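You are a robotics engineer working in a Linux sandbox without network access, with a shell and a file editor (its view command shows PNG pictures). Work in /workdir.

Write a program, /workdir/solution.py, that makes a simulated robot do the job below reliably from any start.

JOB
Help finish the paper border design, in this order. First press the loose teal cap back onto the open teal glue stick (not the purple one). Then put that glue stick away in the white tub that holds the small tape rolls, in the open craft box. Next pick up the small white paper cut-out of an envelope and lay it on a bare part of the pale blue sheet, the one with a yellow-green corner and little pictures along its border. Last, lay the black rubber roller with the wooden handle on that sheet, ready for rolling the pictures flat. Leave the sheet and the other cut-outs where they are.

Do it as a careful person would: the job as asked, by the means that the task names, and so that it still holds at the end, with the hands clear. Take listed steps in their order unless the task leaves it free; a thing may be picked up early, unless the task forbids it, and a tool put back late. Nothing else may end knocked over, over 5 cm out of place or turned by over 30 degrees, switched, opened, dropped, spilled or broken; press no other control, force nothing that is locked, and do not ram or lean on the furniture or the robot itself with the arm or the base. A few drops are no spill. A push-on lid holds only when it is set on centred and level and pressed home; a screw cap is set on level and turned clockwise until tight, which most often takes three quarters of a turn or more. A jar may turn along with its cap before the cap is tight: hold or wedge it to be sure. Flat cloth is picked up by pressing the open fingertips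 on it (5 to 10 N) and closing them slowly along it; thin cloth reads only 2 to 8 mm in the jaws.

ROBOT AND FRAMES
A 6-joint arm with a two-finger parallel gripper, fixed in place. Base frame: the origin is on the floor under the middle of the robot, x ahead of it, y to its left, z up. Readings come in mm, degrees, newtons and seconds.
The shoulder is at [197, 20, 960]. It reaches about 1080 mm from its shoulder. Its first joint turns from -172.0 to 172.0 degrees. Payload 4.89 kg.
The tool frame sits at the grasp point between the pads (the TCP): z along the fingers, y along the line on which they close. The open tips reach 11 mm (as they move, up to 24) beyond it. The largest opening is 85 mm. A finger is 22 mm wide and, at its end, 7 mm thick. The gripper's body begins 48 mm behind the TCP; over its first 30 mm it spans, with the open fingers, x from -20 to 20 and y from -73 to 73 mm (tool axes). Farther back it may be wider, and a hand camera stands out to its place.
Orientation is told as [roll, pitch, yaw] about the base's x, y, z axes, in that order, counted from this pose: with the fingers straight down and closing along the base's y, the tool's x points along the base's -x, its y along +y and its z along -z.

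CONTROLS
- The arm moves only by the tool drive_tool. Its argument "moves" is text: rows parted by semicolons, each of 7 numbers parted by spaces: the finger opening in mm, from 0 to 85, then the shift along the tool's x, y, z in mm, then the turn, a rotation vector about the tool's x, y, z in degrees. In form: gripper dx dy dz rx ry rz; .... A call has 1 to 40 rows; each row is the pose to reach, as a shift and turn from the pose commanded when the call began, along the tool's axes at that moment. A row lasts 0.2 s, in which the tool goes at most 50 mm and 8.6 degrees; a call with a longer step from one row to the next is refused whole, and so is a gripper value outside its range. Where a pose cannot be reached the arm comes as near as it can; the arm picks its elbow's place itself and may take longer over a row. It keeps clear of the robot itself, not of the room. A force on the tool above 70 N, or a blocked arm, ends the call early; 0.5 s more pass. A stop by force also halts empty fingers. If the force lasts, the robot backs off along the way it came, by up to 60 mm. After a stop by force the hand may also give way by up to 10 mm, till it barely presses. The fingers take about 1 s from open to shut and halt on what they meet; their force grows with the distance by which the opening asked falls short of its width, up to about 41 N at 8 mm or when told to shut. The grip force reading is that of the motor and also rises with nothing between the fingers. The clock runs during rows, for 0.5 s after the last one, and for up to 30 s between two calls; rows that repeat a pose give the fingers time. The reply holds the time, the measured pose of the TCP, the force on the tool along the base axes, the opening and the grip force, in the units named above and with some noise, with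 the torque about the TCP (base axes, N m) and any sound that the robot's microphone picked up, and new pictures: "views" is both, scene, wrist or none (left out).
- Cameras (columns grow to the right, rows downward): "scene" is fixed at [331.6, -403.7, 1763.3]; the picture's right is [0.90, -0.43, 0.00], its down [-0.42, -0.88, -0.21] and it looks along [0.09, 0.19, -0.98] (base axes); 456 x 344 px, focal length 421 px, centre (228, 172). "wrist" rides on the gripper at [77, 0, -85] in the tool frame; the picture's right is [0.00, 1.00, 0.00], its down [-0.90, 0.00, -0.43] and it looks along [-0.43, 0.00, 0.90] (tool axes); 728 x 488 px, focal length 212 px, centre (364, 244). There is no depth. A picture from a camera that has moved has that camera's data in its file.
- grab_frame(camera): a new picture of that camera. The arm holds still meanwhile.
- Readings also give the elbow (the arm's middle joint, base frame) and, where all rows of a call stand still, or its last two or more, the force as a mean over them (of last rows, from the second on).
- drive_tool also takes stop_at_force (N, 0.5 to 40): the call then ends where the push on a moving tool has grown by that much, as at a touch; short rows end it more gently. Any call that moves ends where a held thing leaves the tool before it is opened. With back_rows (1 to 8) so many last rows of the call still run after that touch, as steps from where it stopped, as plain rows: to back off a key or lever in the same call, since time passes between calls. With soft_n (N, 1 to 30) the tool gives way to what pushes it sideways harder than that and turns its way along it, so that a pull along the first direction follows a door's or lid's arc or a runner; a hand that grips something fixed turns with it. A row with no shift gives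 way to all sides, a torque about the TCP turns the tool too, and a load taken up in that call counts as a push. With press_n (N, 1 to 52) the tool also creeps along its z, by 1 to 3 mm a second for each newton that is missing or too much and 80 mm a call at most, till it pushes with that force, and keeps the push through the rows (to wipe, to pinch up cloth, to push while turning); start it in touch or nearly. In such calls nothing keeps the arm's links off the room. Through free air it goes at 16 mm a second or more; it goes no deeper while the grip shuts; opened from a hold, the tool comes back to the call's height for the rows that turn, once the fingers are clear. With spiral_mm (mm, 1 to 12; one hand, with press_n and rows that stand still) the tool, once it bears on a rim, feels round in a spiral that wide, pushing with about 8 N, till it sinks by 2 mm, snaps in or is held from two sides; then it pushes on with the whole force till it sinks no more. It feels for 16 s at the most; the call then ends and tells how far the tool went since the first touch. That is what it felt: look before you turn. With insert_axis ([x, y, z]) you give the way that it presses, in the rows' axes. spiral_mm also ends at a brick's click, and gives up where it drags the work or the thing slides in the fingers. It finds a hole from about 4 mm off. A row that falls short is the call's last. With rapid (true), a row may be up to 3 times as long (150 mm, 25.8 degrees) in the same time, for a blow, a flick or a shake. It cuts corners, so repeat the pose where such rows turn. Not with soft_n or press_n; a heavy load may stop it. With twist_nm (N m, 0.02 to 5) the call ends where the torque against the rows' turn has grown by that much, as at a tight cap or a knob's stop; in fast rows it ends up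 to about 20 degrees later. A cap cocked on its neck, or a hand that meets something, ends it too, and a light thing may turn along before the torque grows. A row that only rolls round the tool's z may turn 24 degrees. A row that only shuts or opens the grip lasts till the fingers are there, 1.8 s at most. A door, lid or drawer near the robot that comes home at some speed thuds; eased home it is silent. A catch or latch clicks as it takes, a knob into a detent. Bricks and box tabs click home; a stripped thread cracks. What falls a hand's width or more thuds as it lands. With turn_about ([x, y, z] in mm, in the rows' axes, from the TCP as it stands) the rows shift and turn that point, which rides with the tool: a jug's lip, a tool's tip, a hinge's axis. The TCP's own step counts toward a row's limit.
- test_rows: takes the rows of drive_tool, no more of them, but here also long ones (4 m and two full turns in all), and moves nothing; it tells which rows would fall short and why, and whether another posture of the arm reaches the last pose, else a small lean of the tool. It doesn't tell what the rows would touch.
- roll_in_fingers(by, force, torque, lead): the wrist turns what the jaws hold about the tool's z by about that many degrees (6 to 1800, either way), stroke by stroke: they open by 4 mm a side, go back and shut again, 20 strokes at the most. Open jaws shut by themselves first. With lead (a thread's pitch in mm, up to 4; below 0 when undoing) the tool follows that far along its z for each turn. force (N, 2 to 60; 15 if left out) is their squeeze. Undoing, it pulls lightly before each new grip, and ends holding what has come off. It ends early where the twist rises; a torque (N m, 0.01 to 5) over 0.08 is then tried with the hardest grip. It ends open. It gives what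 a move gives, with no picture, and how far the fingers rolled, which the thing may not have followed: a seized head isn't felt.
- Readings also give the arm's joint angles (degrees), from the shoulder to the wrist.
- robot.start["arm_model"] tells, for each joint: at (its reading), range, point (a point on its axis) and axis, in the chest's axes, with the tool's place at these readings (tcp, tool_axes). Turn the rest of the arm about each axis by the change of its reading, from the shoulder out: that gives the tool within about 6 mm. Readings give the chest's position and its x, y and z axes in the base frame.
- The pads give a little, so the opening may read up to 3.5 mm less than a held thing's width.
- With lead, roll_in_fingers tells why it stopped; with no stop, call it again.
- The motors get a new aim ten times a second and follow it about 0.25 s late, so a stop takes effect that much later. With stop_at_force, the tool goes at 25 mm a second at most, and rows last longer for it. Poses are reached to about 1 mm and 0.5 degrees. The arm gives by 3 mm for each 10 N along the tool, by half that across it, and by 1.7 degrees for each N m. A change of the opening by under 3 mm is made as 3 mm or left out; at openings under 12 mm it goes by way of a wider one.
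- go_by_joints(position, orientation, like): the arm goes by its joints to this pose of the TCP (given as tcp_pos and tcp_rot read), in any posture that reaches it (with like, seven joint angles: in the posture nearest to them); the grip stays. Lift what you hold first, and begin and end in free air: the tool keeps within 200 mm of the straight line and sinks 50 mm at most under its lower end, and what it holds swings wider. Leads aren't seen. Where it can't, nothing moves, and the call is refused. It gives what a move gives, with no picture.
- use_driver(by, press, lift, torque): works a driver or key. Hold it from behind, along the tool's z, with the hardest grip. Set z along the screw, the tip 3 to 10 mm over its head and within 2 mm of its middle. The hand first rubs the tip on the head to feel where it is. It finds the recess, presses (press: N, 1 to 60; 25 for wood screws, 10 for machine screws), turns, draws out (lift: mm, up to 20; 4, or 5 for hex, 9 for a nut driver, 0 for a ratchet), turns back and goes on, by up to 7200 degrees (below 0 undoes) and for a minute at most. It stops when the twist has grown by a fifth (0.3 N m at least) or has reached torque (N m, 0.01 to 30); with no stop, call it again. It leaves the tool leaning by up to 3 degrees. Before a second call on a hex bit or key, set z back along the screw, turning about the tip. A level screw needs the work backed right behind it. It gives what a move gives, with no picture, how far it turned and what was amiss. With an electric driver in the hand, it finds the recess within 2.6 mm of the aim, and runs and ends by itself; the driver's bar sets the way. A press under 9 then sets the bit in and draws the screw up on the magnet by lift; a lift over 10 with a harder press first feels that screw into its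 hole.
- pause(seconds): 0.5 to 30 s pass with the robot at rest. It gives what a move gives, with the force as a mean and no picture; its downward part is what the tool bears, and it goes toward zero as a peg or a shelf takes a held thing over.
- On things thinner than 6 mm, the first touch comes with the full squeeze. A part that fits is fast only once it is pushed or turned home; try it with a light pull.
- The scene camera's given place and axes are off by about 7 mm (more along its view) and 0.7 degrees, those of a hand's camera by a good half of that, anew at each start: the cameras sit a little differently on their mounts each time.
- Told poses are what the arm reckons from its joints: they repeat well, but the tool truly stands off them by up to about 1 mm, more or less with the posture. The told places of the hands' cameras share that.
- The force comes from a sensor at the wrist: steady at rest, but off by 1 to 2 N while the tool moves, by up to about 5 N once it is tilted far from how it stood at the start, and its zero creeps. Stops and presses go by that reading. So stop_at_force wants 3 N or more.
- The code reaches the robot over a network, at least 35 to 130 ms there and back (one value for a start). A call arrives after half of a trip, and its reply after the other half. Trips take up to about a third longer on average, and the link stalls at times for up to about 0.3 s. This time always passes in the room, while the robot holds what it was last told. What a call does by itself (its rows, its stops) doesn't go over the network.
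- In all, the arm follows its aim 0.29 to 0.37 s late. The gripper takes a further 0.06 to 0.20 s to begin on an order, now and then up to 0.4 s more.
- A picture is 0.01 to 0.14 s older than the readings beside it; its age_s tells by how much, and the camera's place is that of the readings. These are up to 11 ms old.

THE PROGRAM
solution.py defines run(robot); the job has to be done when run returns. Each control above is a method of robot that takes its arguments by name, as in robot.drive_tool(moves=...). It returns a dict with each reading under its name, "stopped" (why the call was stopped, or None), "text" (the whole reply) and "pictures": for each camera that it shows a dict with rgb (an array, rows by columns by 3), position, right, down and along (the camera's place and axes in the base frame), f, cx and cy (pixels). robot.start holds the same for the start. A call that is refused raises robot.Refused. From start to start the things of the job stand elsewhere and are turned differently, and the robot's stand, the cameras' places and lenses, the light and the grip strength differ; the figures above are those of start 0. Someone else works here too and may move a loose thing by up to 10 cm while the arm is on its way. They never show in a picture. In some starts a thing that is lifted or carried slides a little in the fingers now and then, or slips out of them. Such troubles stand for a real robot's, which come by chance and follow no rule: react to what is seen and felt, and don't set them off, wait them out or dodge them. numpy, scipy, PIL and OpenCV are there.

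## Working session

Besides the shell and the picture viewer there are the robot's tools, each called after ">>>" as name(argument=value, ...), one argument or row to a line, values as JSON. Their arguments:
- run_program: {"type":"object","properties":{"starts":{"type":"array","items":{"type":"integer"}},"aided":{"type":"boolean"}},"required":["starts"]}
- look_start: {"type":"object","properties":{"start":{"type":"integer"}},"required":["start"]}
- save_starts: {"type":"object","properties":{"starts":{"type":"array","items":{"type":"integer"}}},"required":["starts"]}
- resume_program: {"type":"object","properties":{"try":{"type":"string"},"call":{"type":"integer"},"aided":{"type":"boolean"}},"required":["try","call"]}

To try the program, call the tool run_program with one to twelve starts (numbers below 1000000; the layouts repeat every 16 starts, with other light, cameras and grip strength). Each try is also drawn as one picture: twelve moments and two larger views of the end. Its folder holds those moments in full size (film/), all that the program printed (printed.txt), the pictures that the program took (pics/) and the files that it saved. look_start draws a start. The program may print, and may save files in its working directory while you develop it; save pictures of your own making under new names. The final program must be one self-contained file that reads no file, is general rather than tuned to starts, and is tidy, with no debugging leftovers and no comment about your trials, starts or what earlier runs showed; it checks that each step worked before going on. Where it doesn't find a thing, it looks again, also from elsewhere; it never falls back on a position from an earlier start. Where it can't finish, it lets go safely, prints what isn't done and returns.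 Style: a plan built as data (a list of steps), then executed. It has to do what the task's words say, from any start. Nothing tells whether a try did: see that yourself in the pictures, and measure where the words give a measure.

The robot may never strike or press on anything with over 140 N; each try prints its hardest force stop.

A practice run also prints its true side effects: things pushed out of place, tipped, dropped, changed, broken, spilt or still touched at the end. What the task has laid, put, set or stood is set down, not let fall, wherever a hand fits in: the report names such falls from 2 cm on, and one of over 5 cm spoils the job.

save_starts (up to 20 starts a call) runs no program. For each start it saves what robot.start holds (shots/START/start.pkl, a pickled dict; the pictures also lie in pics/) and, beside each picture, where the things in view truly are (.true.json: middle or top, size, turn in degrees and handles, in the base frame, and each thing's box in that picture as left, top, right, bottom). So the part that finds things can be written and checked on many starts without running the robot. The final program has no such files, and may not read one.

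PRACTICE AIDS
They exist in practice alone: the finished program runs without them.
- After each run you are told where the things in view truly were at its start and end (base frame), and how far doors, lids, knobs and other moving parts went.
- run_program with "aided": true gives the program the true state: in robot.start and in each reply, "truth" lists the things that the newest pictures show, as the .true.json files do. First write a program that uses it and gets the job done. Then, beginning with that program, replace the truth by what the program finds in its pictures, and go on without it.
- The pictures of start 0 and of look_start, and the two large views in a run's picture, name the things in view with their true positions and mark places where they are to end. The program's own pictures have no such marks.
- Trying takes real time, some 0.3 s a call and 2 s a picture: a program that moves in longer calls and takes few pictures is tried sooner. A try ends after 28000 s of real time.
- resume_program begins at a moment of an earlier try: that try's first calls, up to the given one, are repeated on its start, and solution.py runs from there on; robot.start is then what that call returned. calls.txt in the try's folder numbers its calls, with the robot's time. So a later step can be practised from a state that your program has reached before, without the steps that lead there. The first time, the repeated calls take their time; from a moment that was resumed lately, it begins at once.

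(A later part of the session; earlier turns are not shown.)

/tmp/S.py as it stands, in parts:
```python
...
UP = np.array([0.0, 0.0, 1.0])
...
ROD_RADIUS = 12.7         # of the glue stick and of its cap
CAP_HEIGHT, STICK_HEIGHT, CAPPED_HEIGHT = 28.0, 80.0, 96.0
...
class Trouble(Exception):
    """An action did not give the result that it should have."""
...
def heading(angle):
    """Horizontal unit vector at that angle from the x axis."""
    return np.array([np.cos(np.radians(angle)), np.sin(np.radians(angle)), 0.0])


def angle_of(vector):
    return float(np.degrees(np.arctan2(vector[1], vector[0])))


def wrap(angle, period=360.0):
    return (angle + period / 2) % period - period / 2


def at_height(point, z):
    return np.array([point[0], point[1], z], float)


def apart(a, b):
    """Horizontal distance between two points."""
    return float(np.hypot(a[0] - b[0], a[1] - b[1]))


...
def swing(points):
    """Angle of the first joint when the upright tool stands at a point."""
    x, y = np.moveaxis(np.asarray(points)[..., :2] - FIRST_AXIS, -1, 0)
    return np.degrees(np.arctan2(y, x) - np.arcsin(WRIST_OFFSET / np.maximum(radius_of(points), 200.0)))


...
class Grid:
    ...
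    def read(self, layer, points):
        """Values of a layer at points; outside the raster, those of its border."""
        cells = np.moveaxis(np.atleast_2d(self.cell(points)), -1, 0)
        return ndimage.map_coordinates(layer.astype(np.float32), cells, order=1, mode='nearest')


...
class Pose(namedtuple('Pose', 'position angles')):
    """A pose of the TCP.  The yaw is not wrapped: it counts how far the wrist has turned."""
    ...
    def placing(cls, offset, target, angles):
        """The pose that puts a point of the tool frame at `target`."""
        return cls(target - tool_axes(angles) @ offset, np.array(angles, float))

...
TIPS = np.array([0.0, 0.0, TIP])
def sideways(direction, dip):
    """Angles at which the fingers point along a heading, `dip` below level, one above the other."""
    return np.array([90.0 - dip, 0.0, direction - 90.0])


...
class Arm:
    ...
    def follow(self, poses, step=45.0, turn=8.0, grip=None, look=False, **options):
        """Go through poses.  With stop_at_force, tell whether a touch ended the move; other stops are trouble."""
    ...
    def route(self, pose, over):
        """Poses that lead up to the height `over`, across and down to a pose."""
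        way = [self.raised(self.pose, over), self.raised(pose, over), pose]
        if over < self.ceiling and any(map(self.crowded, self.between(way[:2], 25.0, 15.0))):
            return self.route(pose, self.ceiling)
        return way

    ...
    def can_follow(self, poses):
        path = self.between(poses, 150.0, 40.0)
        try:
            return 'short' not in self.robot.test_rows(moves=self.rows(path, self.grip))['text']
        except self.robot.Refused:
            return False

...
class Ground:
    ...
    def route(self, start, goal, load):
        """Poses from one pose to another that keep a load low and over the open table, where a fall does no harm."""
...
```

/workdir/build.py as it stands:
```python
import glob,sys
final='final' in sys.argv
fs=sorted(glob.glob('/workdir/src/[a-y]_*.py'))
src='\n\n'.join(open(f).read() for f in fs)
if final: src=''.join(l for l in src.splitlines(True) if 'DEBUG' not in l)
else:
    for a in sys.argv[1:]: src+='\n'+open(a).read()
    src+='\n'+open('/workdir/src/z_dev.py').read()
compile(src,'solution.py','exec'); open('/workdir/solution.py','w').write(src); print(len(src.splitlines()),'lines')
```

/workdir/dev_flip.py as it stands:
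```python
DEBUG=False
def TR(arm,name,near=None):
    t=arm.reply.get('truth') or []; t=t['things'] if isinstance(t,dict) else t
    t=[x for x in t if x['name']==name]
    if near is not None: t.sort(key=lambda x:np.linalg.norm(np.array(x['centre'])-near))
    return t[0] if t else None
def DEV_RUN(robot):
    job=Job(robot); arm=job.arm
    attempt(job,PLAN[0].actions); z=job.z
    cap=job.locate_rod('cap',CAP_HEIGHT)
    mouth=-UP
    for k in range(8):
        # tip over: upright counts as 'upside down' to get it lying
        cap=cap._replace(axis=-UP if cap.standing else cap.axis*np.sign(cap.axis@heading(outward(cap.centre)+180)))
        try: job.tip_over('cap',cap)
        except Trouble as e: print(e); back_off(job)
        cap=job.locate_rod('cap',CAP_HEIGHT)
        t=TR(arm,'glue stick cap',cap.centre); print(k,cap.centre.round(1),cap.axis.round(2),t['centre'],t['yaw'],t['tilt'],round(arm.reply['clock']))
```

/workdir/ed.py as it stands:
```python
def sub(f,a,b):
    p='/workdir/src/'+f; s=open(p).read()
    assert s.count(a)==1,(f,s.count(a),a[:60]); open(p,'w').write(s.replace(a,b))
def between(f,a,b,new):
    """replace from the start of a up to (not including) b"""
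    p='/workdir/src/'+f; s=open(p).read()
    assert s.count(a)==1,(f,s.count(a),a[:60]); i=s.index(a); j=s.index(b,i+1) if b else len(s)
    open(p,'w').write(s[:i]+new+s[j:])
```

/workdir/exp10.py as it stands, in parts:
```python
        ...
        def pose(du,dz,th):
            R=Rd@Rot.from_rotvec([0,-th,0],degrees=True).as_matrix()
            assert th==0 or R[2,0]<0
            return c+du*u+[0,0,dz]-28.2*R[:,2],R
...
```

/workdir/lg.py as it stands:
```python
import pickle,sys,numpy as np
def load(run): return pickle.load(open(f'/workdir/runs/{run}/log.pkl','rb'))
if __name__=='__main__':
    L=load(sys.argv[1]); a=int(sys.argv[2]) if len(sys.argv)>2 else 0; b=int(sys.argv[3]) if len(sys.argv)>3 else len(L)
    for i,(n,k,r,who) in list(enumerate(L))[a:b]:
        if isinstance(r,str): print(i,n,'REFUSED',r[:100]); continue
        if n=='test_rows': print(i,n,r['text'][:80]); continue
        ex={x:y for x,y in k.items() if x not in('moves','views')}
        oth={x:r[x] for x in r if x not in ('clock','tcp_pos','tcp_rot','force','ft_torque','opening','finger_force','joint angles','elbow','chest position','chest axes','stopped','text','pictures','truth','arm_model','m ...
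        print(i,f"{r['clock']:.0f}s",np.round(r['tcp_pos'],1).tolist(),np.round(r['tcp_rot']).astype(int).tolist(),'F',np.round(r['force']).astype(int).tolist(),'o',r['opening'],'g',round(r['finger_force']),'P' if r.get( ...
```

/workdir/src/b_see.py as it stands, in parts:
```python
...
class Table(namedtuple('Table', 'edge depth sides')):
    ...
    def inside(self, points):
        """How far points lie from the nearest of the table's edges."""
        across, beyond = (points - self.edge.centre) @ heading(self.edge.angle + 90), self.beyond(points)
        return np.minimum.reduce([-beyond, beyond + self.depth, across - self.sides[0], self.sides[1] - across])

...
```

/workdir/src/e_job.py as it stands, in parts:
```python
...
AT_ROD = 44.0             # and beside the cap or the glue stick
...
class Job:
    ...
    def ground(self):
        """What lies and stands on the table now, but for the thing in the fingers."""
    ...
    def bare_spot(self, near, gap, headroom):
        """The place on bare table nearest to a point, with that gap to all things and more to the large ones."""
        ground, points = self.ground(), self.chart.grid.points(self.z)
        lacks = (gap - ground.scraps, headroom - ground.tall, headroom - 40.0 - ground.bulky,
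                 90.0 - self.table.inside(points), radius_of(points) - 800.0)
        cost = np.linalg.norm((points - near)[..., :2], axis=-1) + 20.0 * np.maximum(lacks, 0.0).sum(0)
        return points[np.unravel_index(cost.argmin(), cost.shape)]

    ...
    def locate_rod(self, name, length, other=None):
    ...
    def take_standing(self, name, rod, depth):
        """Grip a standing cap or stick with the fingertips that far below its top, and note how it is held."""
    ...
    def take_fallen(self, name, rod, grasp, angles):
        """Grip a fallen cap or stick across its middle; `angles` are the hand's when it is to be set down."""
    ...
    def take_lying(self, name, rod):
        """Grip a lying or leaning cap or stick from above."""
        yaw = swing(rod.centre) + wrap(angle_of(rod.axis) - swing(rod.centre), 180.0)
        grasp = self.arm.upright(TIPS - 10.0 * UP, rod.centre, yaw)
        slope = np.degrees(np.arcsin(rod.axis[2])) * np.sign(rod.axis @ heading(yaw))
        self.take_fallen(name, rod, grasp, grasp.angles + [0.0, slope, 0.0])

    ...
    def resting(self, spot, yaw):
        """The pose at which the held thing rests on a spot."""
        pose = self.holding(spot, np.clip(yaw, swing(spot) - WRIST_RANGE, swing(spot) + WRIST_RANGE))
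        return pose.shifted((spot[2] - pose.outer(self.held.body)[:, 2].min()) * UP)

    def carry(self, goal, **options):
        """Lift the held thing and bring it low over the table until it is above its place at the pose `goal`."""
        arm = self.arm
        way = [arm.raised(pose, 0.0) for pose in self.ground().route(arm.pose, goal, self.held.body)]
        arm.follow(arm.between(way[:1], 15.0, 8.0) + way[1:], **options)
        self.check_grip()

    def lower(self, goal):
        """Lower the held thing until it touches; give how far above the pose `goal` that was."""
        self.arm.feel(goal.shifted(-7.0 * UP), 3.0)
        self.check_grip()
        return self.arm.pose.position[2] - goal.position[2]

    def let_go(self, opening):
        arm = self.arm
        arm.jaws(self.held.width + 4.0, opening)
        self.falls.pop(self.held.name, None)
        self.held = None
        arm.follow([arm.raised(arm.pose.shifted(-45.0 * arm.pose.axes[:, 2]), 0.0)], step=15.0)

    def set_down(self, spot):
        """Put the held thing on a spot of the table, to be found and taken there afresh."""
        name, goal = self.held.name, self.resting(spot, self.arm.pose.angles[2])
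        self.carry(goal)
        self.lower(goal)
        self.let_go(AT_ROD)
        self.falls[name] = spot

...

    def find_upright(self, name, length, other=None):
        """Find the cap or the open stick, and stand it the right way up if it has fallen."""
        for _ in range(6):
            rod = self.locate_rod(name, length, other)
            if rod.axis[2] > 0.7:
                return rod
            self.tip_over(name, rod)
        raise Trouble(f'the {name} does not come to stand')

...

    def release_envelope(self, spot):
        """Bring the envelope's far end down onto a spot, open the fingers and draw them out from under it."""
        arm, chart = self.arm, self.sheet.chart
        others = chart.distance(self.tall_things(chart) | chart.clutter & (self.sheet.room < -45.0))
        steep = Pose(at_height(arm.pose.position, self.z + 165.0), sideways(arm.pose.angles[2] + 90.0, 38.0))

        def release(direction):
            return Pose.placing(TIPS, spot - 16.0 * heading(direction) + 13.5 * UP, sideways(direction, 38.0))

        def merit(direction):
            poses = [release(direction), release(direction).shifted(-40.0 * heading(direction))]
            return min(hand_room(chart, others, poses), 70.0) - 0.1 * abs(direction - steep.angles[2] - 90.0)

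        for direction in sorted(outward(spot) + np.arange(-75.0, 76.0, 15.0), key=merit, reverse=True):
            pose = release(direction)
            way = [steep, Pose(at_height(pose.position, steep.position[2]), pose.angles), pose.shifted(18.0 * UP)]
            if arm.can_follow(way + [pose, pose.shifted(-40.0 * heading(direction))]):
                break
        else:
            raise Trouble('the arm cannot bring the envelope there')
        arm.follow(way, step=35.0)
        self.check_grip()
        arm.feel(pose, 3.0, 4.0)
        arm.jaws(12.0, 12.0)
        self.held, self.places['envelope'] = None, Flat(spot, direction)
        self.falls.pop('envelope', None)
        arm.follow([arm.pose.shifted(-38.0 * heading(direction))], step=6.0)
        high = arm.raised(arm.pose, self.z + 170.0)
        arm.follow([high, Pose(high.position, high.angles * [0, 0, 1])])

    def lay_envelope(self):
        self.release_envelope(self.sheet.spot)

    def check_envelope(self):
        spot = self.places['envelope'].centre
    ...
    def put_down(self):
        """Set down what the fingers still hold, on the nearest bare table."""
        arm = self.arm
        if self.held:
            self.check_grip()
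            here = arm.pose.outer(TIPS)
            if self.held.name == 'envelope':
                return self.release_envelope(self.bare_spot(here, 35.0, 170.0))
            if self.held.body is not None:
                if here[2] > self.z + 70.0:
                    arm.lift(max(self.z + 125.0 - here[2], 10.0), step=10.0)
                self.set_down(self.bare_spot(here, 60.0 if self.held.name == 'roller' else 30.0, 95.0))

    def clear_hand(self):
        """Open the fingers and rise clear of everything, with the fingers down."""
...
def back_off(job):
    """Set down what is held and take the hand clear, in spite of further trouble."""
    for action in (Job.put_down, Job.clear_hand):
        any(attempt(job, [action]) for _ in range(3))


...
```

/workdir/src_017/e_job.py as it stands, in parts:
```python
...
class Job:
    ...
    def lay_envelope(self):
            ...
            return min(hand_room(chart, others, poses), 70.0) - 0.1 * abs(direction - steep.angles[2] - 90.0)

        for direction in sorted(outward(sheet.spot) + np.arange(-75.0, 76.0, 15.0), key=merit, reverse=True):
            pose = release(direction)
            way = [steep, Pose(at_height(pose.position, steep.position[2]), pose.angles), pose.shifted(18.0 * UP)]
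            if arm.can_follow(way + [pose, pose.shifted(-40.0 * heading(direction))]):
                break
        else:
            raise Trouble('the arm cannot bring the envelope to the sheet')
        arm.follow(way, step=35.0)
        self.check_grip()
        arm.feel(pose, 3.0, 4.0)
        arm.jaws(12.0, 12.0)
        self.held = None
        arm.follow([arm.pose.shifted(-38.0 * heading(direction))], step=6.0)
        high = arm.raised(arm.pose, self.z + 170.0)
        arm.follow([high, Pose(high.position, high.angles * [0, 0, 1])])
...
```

```bash
cd /workdir; python3 lg.py 021_start1 14 52 | cut -c1-170; python3 - <<'E'
import lg
L=lg.load('021_start1')
for i in range(22,48):
    r=L[i][2]
    if isinstance(r,dict) and 'joint angles' in r: print(i,r['joint angles'],r['elbow'])
E
```

```text
14 60s [835.2, -453.9, 864.8] [0, -1, -25] F [0, -1, 1] o 84.8 g 0 P    look<look_about<close_look<locate<locate
15 62s [903.1, -309.3, 865.0] [0, -1, -25] F [0, -1, 0] o 84.8 g 0 P    look<look_about<close_look<locate<locate
16 test_rows would fall short: row 12, 13, 14, 15, 16, 17 (row 12: joint 3 at its end (1 is a
17 test_rows would fall short: row 16, 17, 18, 19, 20, 21, 22 (row 16: joint 6 at its end (1 
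18 65s [800.2, -349.4, 821.8] [0, 0, 0] F [0, 0, 1] o 40.4 g 0     take_fallen<take_lying<tip_over<DEV_RUN
19 68s [801.0, -350.1, 777.0] [0, 0, 0] F [1, 0, 0] o 40.4 g 0   {'stop_at_force': 3.0}  feel<take_fallen<take_lying<tip_over<DEV
20 70s [801.0, -350.1, 777.1] [0, 0, 0] F [1, -1, 1] o 26.0 g 27 P    jaws<grip_rod<take_fallen<take_lying<tip
21 72s [736.2, -269.2, 806.8] [0, 0, 0] F [1, 0, 0] o 26.0 g 27     carry<set_down<tip_over<DEV_RUN
22 74s [737.6, -270.0, 777.1] [0, 0, 0] F [1, -1, 0] o 26.0 g 28  stopped in row 9: the force on the tool changed by {'stop_at_force': 3.0}  feel<lower<set_down<tip_over<
23 76s [737.6, -270.0, 777.2] [0, 0, 0] F [0, -1, 0] o 44.0 g 0     jaws<let_go<set_down<tip_over<DEV_RUN
24 78s [737.1, -269.4, 822.2] [0, 0, 0] F [0, 0, 0] o 44.0 g 0     let_go<set_down<tip_over<DEV_RUN
25 80s [838.2, -224.5, 863.2] [0, 0, -22] F [0, -1, 1] o 85.2 g 0 P    look<look_about<close_look<locate<locate
26 82s [778.5, -372.7, 864.5] [0, 0, -22] F [0, 0, 0] o 85.2 g 0 P    look<look_about<close_look<locate<locate
27 test_rows would fall short: row 15, 16, 17 (row 15: joint 3 at its end (1 is at the should
28 test_rows would fall short: row 7, 8, 9, 10, 11, 12, 13, 14, 15, 16, 17, 18, 19, 20, 21, 2
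29 86s [737.7, -269.1, 821.6] [0, 0, 0] F [0, 0, 1] o 40.4 g 0     take_fallen<take_lying<tip_over<DEV_RUN
30 89s [737.0, -269.8, 776.6] [0, 0, 0] F [1, 0, 0] o 40.0 g 0   {'stop_at_force': 3.0}  feel<take_fallen<take_lying<tip_over<DEV
31 91s [737.1, -269.8, 776.6] [0, 0, 0] F [1, 0, 0] o 26.0 g 28 P    jaws<grip_rod<take_fallen<take_lying<tip
32 93s [737.3, -261.9, 807.3] [0, 0, 0] F [1, -1, 0] o 26.0 g 28     carry<set_down<tip_over<DEV_RUN
33 95s [736.5, -261.2, 776.4] [0, 0, 0] F [1, -1, 2] o 26.0 g 28  stopped in row 9: the force on the tool changed by {'stop_at_force': 3.0}  feel<lower<set_down<tip_over<
34 97s [736.4, -261.2, 776.4] [0, 0, 0] F [0, 0, 1] o 44.0 g 0     jaws<let_go<set_down<tip_over<DEV_RUN
35 99s [736.5, -261.2, 821.5] [0, 0, 0] F [0, -1, -1] o 44.0 g 0     let_go<set_down<tip_over<DEV_RUN
36 101s [837.3, -214.9, 863.8] [0, 0, -21] F [0, -1, 0] o 85.2 g 0 P    look<look_about<close_look<locate<locate
37 103s [779.2, -364.0, 863.1] [0, 0, -22] F [1, 1, 0] o 85.2 g 0 P    look<look_about<close_look<locate<locate
38 test_rows would fall short: row 15, 16, 17 (row 15: joint 3 at its end (1 is at the should
39 test_rows every row is in reach
40 108s [733.3, -302.5, 899.3] [0, 28, -111] F [1, -1, -1] o 40.4 g 0     take_fallen<tip_over<DEV_RUN
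41 112s [686.3, -242.4, 798.9] [0, 55, 159] F [-2, -1, 2] o 40.4 g 0    {'the forearm leant on something, up to 5 N': ''} take_fallen<tip_over<DEV_RUN
42 116s [706.3, -258.0, 799.3] [0, 56, 159] F [-2, -2, 0] o 40.4 g 0  stopped in row 10: the arm was blocked (forearm on {'stop_at_force': 3.0} {'the forearm leant on som
43 117s [678.9, -247.4, 813.0] [0, 56, 159] F [-2, -1, 1] o 40.4 g 0    {'hardest press of base, trunk or arm so far': '39 N', 'stops so far': 1} clear_hand<<genexpr><bac
44 121s [679.7, -247.7, 983.1] [0, 0, 159] F [1, 0, -1] o 40.4 g 0    {'hardest press of base, trunk or arm so far': '39 N', 'stops so far': 1} clear_hand<<genexpr><back_
45 126s [744.4, -322.9, 983.9] [0, 0, -83] F [0, 0, 0] o 84.8 g 0    {'hardest press of base, trunk or arm so far': '39 N', 'stops so far': 1} look<look_about<close_look<
46 129s [780.6, -364.7, 864.2] [0, 0, -21] F [1, -1, 2] o 84.8 g 0 P   {'hardest press of base, trunk or arm so far': '39 N', 'stops so far': 1} look<look_about<close_loo
47 131s [837.0, -214.3, 864.4] [0, 0, -21] F [0, -1, 0] o 84.8 g 0 P   {'hardest press of base, trunk or arm so far': '39 N', 'stops so far': 1} look<look_about<close_loo
48 test_rows would fall short: row 15, 16, 17 (row 15: joint 3 at its end (1 is at the should
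49 test_rows every row is in reach
50 136s [761.7, -228.2, 898.8] [0, 28, -111] F [1, 0, 0] o 40.4 g 0    {'hardest press of base, trunk or arm so far': '39 N', 'stops so far': 1} take_fallen<tip_over<DEV_
51 141s [686.6, -241.5, 799.6] [0, 55, 159] F [-2, -1, 2] o 40.4 g 0    {'hardest press of base, trunk or arm so far': '39 N', 'stops so far': 1} take_fallen<tip_over<DEV
22 [-32.4, 45.8, 0.0, 81.4, 127.1, 89.9, -32.3] [321.1, -157.1, 1256.0]
23 [-32.4, 45.8, 0.0, 81.4, 127.1, 89.9, -32.3] [321.1, -157.1, 1256.0]
24 [-32.3, 42.3, 0.0, 80.2, 122.4, 89.9, -32.3] [305.1, -147.0, 1274.8]
25 [-25.6, 50.4, 0.0, 58.2, 108.6, 90.0, -4.0] [357.9, -135.0, 1231.0]
26 [-36.9, 50.3, 0.0, 58.4, 108.6, 90.0, -15.3] [325.0, -191.2, 1232.0]
29 [-32.2, 42.3, 0.0, 80.2, 122.6, 90.0, -31.9] [306.0, -147.2, 1273.9]
30 [-32.3, 45.8, 0.0, 81.5, 127.3, 90.0, -32.5] [320.9, -157.1, 1256.1]
31 [-32.3, 45.8, 0.0, 81.5, 127.3, 90.0, -32.5] [320.9, -157.1, 1256.1]
32 [-31.8, 43.1, 0.0, 81.3, 124.4, 90.0, -31.9] [310.0, -147.0, 1270.9]
33 [-31.8, 45.4, 0.0, 82.3, 127.7, 90.0, -31.9] [320.9, -152.9, 1258.0]
34 [-31.8, 45.4, 0.0, 82.3, 127.7, 90.0, -31.9] [320.9, -152.9, 1258.0]
35 [-31.8, 41.9, 0.0, 81.0, 122.9, 90.0, -31.9] [305.0, -142.9, 1276.1]
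36 [-25.0, 49.9, 0.0, 59.1, 108.8, 90.1, -4.0] [358.0, -131.1, 1234.1]
37 [-36.5, 49.9, 0.0, 59.3, 109.0, 89.8, -15.0] [324.9, -187.8, 1234.0]
40 [-43.0, 40.9, 0.0, 71.4, 101.6, 64.5, 65.7] [268.0, -184.8, 1280.9]
41 [-37.7, 48.7, 0.0, 120.2, 222.9, 76.3, 170.1] [317.2, -189.9, 1241.2]
42 [-37.5, 49.8, 0.0, 116.2, 220.7, 76.9, 170.5] [322.0, -192.0, 1233.9]
43 [-38.6, 46.7, 0.0, 121.6, 222.8, 76.1, 169.9] [305.9, -187.1, 1251.9]
44 [-33.4, 25.1, 0.0, 82.8, 107.9, 90.0, 167.8] [214.0, -93.0, 1345.0]
45 [-35.5, 37.7, 0.0, 62.6, 100.2, 90.0, 47.9] [276.0, -144.9, 1296.0]
46 [-36.4, 49.9, 0.0, 59.1, 109.2, 90.0, -15.0] [326.0, -186.8, 1233.9]
47 [-25.0, 49.7, 0.0, 59.5, 109.3, 90.0, -4.0] [357.0, -130.9, 1235.0]
```

View /workdir/runs/021_start1/film.png

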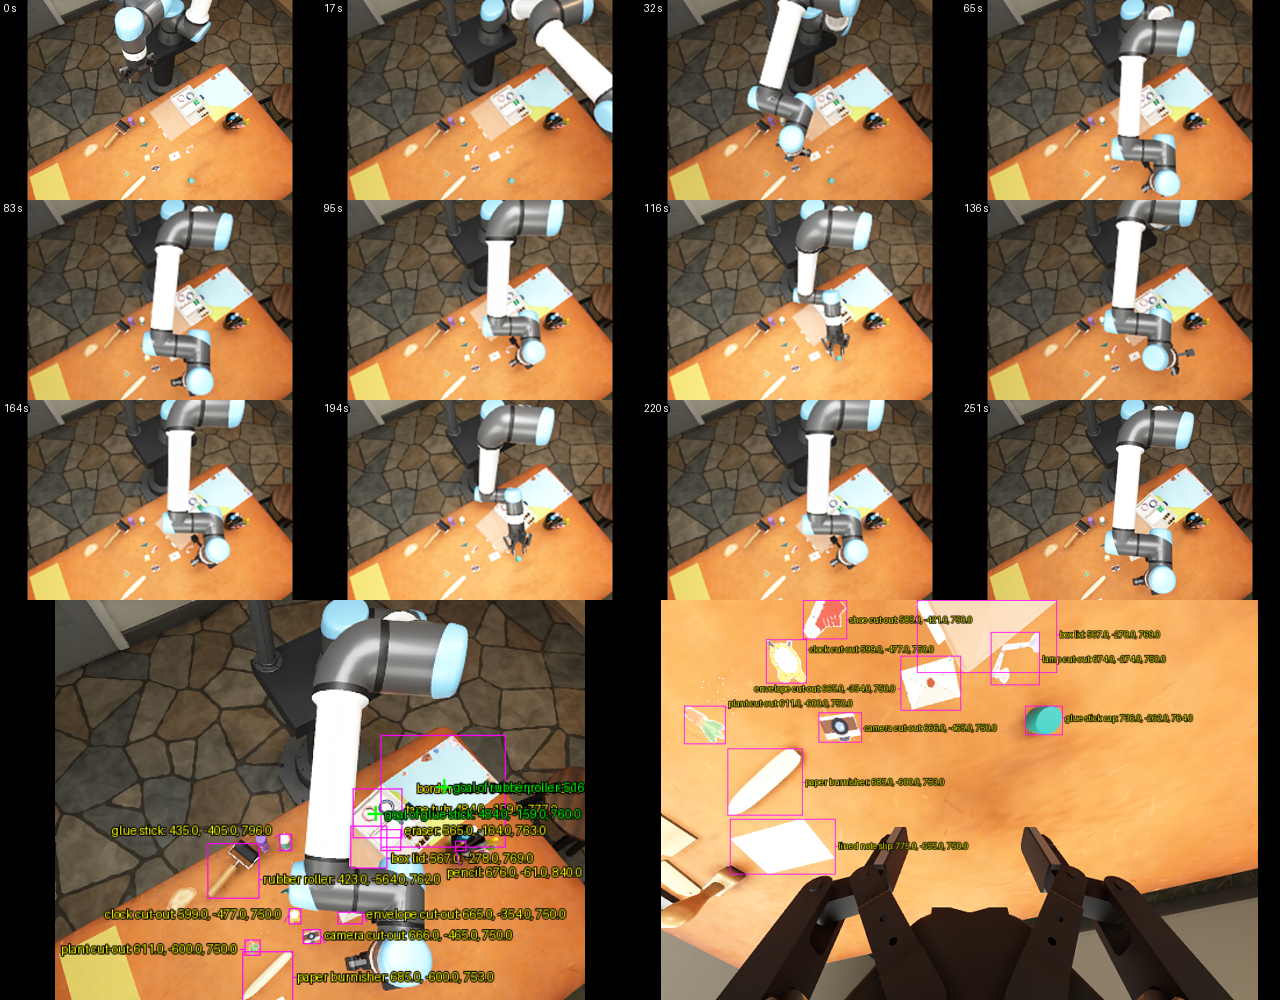

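```bash
cd /workdir; python3 - <<'E'
from ed import *
f='e_job.py'
between(f,'    def set_down(self, spot):','    def find_upright','''    def set_down(self, spot, yaw):
        """Put the held thing on a spot of the table, to be found and taken there afresh."""
        name, goal = self.held.name, self.resting(spot, yaw)
        self.carry(goal)
        self.lower(goal)
        self.let_go(AT_ROD)
        self.falls[name] = spot

    def bring_to_open(self, name, rod):
        """Move a fallen cap or stick to where the hand has room to swing, and lay it across the arm."""
        if rod.standing:
            self.take_standing(name, rod, 17.0)
        else:
            self.take_lying(name, rod)
        spot = self.bare_spot(rod.centre, 35.0, 190.0)
        self.set_down(spot, swing(spot) + np.copysign(90.0, self.arm.pose.angles[2] - swing(rod.centre)))

    def tip_over(self, name, rod):
        """Give a fallen cap or stick a quarter turn toward standing the right way up, swinging the hand sideways."""
        arm, across = self.arm, swing(rod.centre) + 90.0
        foot_side = across if rod.standing else angle_of(-rod.axis)
        yaw = across + wrap(foot_side - across, 180.0)
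        pitches = np.linspace(-40.0, 50.0, 13)[::1 if abs(wrap(foot_side - yaw)) < 90.0 else -1]

        def hand(height, pitch):
            return Pose.placing(TIPS - 4.5 * UP, at_height(rod.centre, self.z + height), [0.0, pitch, yaw])

        heights = (rod.length / 2, ROD_RADIUS)[::1 if rod.standing else -1]
        grasp, goal = hand(heights[0], pitches[0]), hand(heights[1], pitches[-1])
        turn = [hand(rod.length / 2 + 16.0, pitch) for pitch in pitches]
        if not arm.can_follow(arm.route(grasp, self.z + 150.0) + turn + [goal]):
            raise Trouble(f'the arm cannot turn the {name} where it lies')
        self.take_fallen(name, rod, grasp, goal.angles)
        arm.follow(turn, step=12.0)
        self.lower(goal)
        self.let_go(AT_ROD)
        self.falls[name] = at_height(rod.centre, self.z)
        self.clear_hand()

''')
sub(f,'''        for _ in range(6):
            rod = self.locate_rod(name, length, other)
            if rod.axis[2] > 0.7:
                return rod
            self.tip_over(name, rod)
''','''        for _ in range(7):
            rod = self.locate_rod(name, length, other)
            if rod.axis[2] > 0.7:
                return rod
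            in_open = apart(self.bare_spot(rod.centre, 0.0, 170.0), rod.centre) < 25.0
            if in_open and abs(rod.axis @ heading(swing(rod.centre))) < 0.35:
                self.tip_over(name, rod)
            else:
                self.bring_to_open(name, rod)
''')
sub(f,'''                 90.0 - self.table.inside(points),''','''                 1.5 * headroom - ground.towers, 90.0 - self.table.inside(points),''')
sub(f,'''                return self.release_envelope(self.bare_spot(here, 35.0, 170.0))''','''                return self.lay_envelope()''')
sub(f,'''                self.set_down(self.bare_spot(here, 60.0 if self.held.name == 'roller' else 30.0, 95.0))''','''                gap = 60.0 if self.held.name == 'roller' else 30.0
                self.set_down(self.bare_spot(here, gap, 95.0), arm.pose.angles[2])''')
sub(f,'''    def release_envelope(self, spot):
        """Bring the envelope's far end down onto a spot, open the fingers and draw them out from under it."""
        arm, chart = self.arm, self.sheet.chart
''','''    def lay_envelope(self):
        """Bring the envelope's far end down onto the sheet, open the fingers and draw them out from under it."""
        arm, chart, spot = self.arm, self.sheet.chart, self.sheet.spot
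''')
sub(f,'''    def lay_envelope(self):
        self.release_envelope(self.sheet.spot)

''','')
sub(f,'cannot bring the envelope there','cannot bring the envelope to the sheet')
s=open('dev_flip.py').read()
s=s[:s.index('    mouth=-UP')]+'''    side=1
    for k in range(8):
        across=heading(swing(cap.centre)+90)
        cap=cap._replace(axis=-UP if cap.standing else cap.axis*np.sign(cap.axis@across)*(-1 if k<4 else 1))
        try:
            if k==0: job.bring_to_open('cap',cap); cap=job.locate_rod('cap',CAP_HEIGHT)._replace(axis=-UP)
            job.tip_over('cap',cap)
        except Trouble as e: print(e); back_off(job)
        cap=job.locate_rod('cap',CAP_HEIGHT)
        t=TR(arm,'glue stick cap',cap.centre); print(k,cap.centre.round(1),cap.axis.round(2),t['centre'],t['yaw'],t['tilt'],round(arm.reply['clock']))
'''
open('dev_flip.py','w').write(s)
E
python3 build.py dev_flip.py
```

```text
2004 lines
```

>>> run_program(
  starts=[1],
  aided=true,
)

```text
start 1: the program ran to its end; ended at 202 s after 64 calls; force stops 0; side effects: none; picture: runs/022_start1/film.png
truly, at the start (base frame, mm): glue stick middle [435.0, -405.0, 796.0], turned -90.0 degrees; tape tub middle [433.0, -147.0, 777.0], turned -86.0 degrees; envelope cut-out middle [665.0, -354.0, 750.0], its own corners [[652.0, -327.0, 750.0], [645.0, -378.0, 751.0], [678.0, -383.0, 751.0], [685.0, -331.0, 750.0]], 100% lying open; border sheet middle [513.0, 56.0, 750.0], its own corners [[396.0, 188.0, 750.0], [414.0, -91.0, 750.0], [630.0, -76.0, 750.0], [612.0, 202.0, 750.0]], 100% lying open; rubber roller middle [423.0, -564.0, 762.0], turned 111.0 degrees; glue stick cap middle [412.0, -455.0, 832.0], turned -90.0 degrees; glue stick paste middle [435.0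, -405.0, 797.0], slid to -0.0 (shut 0.0, open 48.0); glue stick middle [412.0, -455.0, 796.0], turned -90.0 degrees; box lid middle [498.0, -278.0, 769.0], turned to 188.0 degrees (shut 0.0, open 188.0); roller drum middle [399.0, -502.0, 766.0], turned to 2.9 degrees (shut 0.0, open 360.0); paper tape roll middle [425.0, -157.0, 765.0], turned -90.0 degrees; eraser middle [512.0, -165.0, 763.0], turned -82.0 degrees; cap cut-out middle [541.0, -456.0, 750.0], its own corners [[532.0, -439.0, 750.0], [534.0, -479.0, 751.0], [554.0, -452.0, 750.0], [548.0, -441.0, 750.0]], 100% lying open; button tub middle [501.0, -143.0, 777.0], turned -86.0 degrees; compartment box middle [488.0, -143.0, 770.0], turned -86.0 degrees; paper tape roll middle [441.0, -109.0, 765.0], turned -90.0 degrees
truly, at the end (base frame, mm): glue stick middle [435.0, -405.0, 796.0], turned -90.0 degrees; tape tub middle [433.0, -147.0, 777.0], turned -86.0 degrees; envelope cut-out middle [665.0, -354.0, 750.0], its own corners [[652.0, -327.0, 750.0], [645.0, -378.0, 751.0], [678.0, -383.0, 751.0], [685.0, -331.0, 750.0]], 100% lying open; border sheet middle [513.0, 56.0, 750.0], its own corners [[396.0, 188.0, 750.0], [414.0, -91.0, 750.0], [630.0, -76.0, 750.0], [612.0, 202.0, 750.0]], 100% lying open; rubber roller middle [423.0, -564.0, 762.0], turned 111.0 degrees; permanent marker cap middle [680.0, -26.0, 877.0], turned -90.0 degrees; paint marker cap middle [664.0, -15.0, 864.0], turned -56.0 degrees; whiteboard marker cap middle [680.0, -9.0, 871.0], turned -152.0 degrees; ballpoint pen cap middle [694.0, -63.0, 876.0], turned -53.0 degrees; highlighter cap middle [664.0, -35.0, 848.0], turned 59.0 degrees; gel pen cap middle [708.0, -53.0, 882.0], turned -8.0 degrees; felt pen cap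 middle [708.0, 1.0, 886.0], turned 139.0 degrees; felt pen cap middle [719.0, -16.0, 894.0], turned 89.0 degrees; felt pen cap middle [719.0, -35.0, 888.0], turned 39.0 degrees; pencil middle [676.0, -61.0, 840.0], turned -100.0 degrees; paint marker middle [664.0, -15.0, 815.0], turned -56.0 degrees
truly, parts that move: glue stick paste slides from 0 (shut) to 48 (open) mm: -0 at the start, -0 to -0 on the way, -0 at the end; box lid turns from 0 (shut) to 188 (open) degrees: 188 at the start, 188 to 188 on the way, 188 at the end; roller drum turns from 0 (shut) to 360 (open) degrees: 2.9 at the start, 2.9 to 2.9 on the way, 2.9 at the end; glue stick wheel turns from 0 (shut) to 2880 (open) degrees: -0 at the start, -0 to -0 on the way, -0 at the end; glue stick wheel turns from 0 (shut) to 2880 (open) degrees: -0 at the start, -0 to -0 on the way, -0 at the end; glue stick wheel turns from 0 (shut) to 2880 (open) degrees: -0 at the start, -0 to -0 on the way, -0 at the end; binder clip jaw turns from 0 (shut) to 35 (open) degrees: -0 at the start, -0 to -0 on the way, -0 at the end; binder clip jaw turns from 0 (shut) to 35 (open) degrees: -0 at the start, -0 to -0 on the way, -0 at the end
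0 [ 769.6 -367.3  761.6] [0.58 0.81 0.  ] [769.0, -368.0, 763.0] -36.0 90 120
Traceback (most recent call last):
  File "solution.py", line 2002, in run
    try: (DEV_RUN if 'DEV_RUN' in globals() else _run)(rec)
         ~~~~~~~~~~~~~~~~~~~~~~~~~~~~~~~~~~~~~~~~~~~~~^^^^^
  File "solution.py", line 1986, in DEV_RUN
    t=TR(arm,'glue stick cap',cap.centre); print(k,cap.centre.round(1),cap.axis.round(2),t['centre'],t['yaw'],t['tilt'],round(arm.reply['clock']))
                                                                                         ~^^^^^^^^^^
TypeError: 'NoneType' object is not subscriptable
```

```bash
cd /workdir && ls && wc -l src/*.py
```

```text
build.py
dev.py
dev_flip.py
dev_once.py
dev_stress.py
dump.py
ed.py
exp1.py
exp10.py
exp11.py
exp2.py
exp3.py
exp4.py
exp5.py
exp6.py
exp7.py
exp8.py
exp9.py
lg.py
lib0.py
m.py
mont.py
pics
rp.py
runs
shots
sl.py
solution.py
src
src_016
src_017
start0
t1.py
t_cache.py
t_cal.py
t_cal2.py
t_dbg.py
t_map.py
t_ortho.py
t_plan.py
t_pur.py
t_rol.py
t_route.py
t_see.py
t_see2.py
t_tall.py
t_tub.py
v
vis.py
  387 src/a_base.py
  472 src/b_see.py
  171 src/c_arm.py
  184 src/d_plan.py
  743 src/e_job.py
   17 src/z_dev.py
 1974 total
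```

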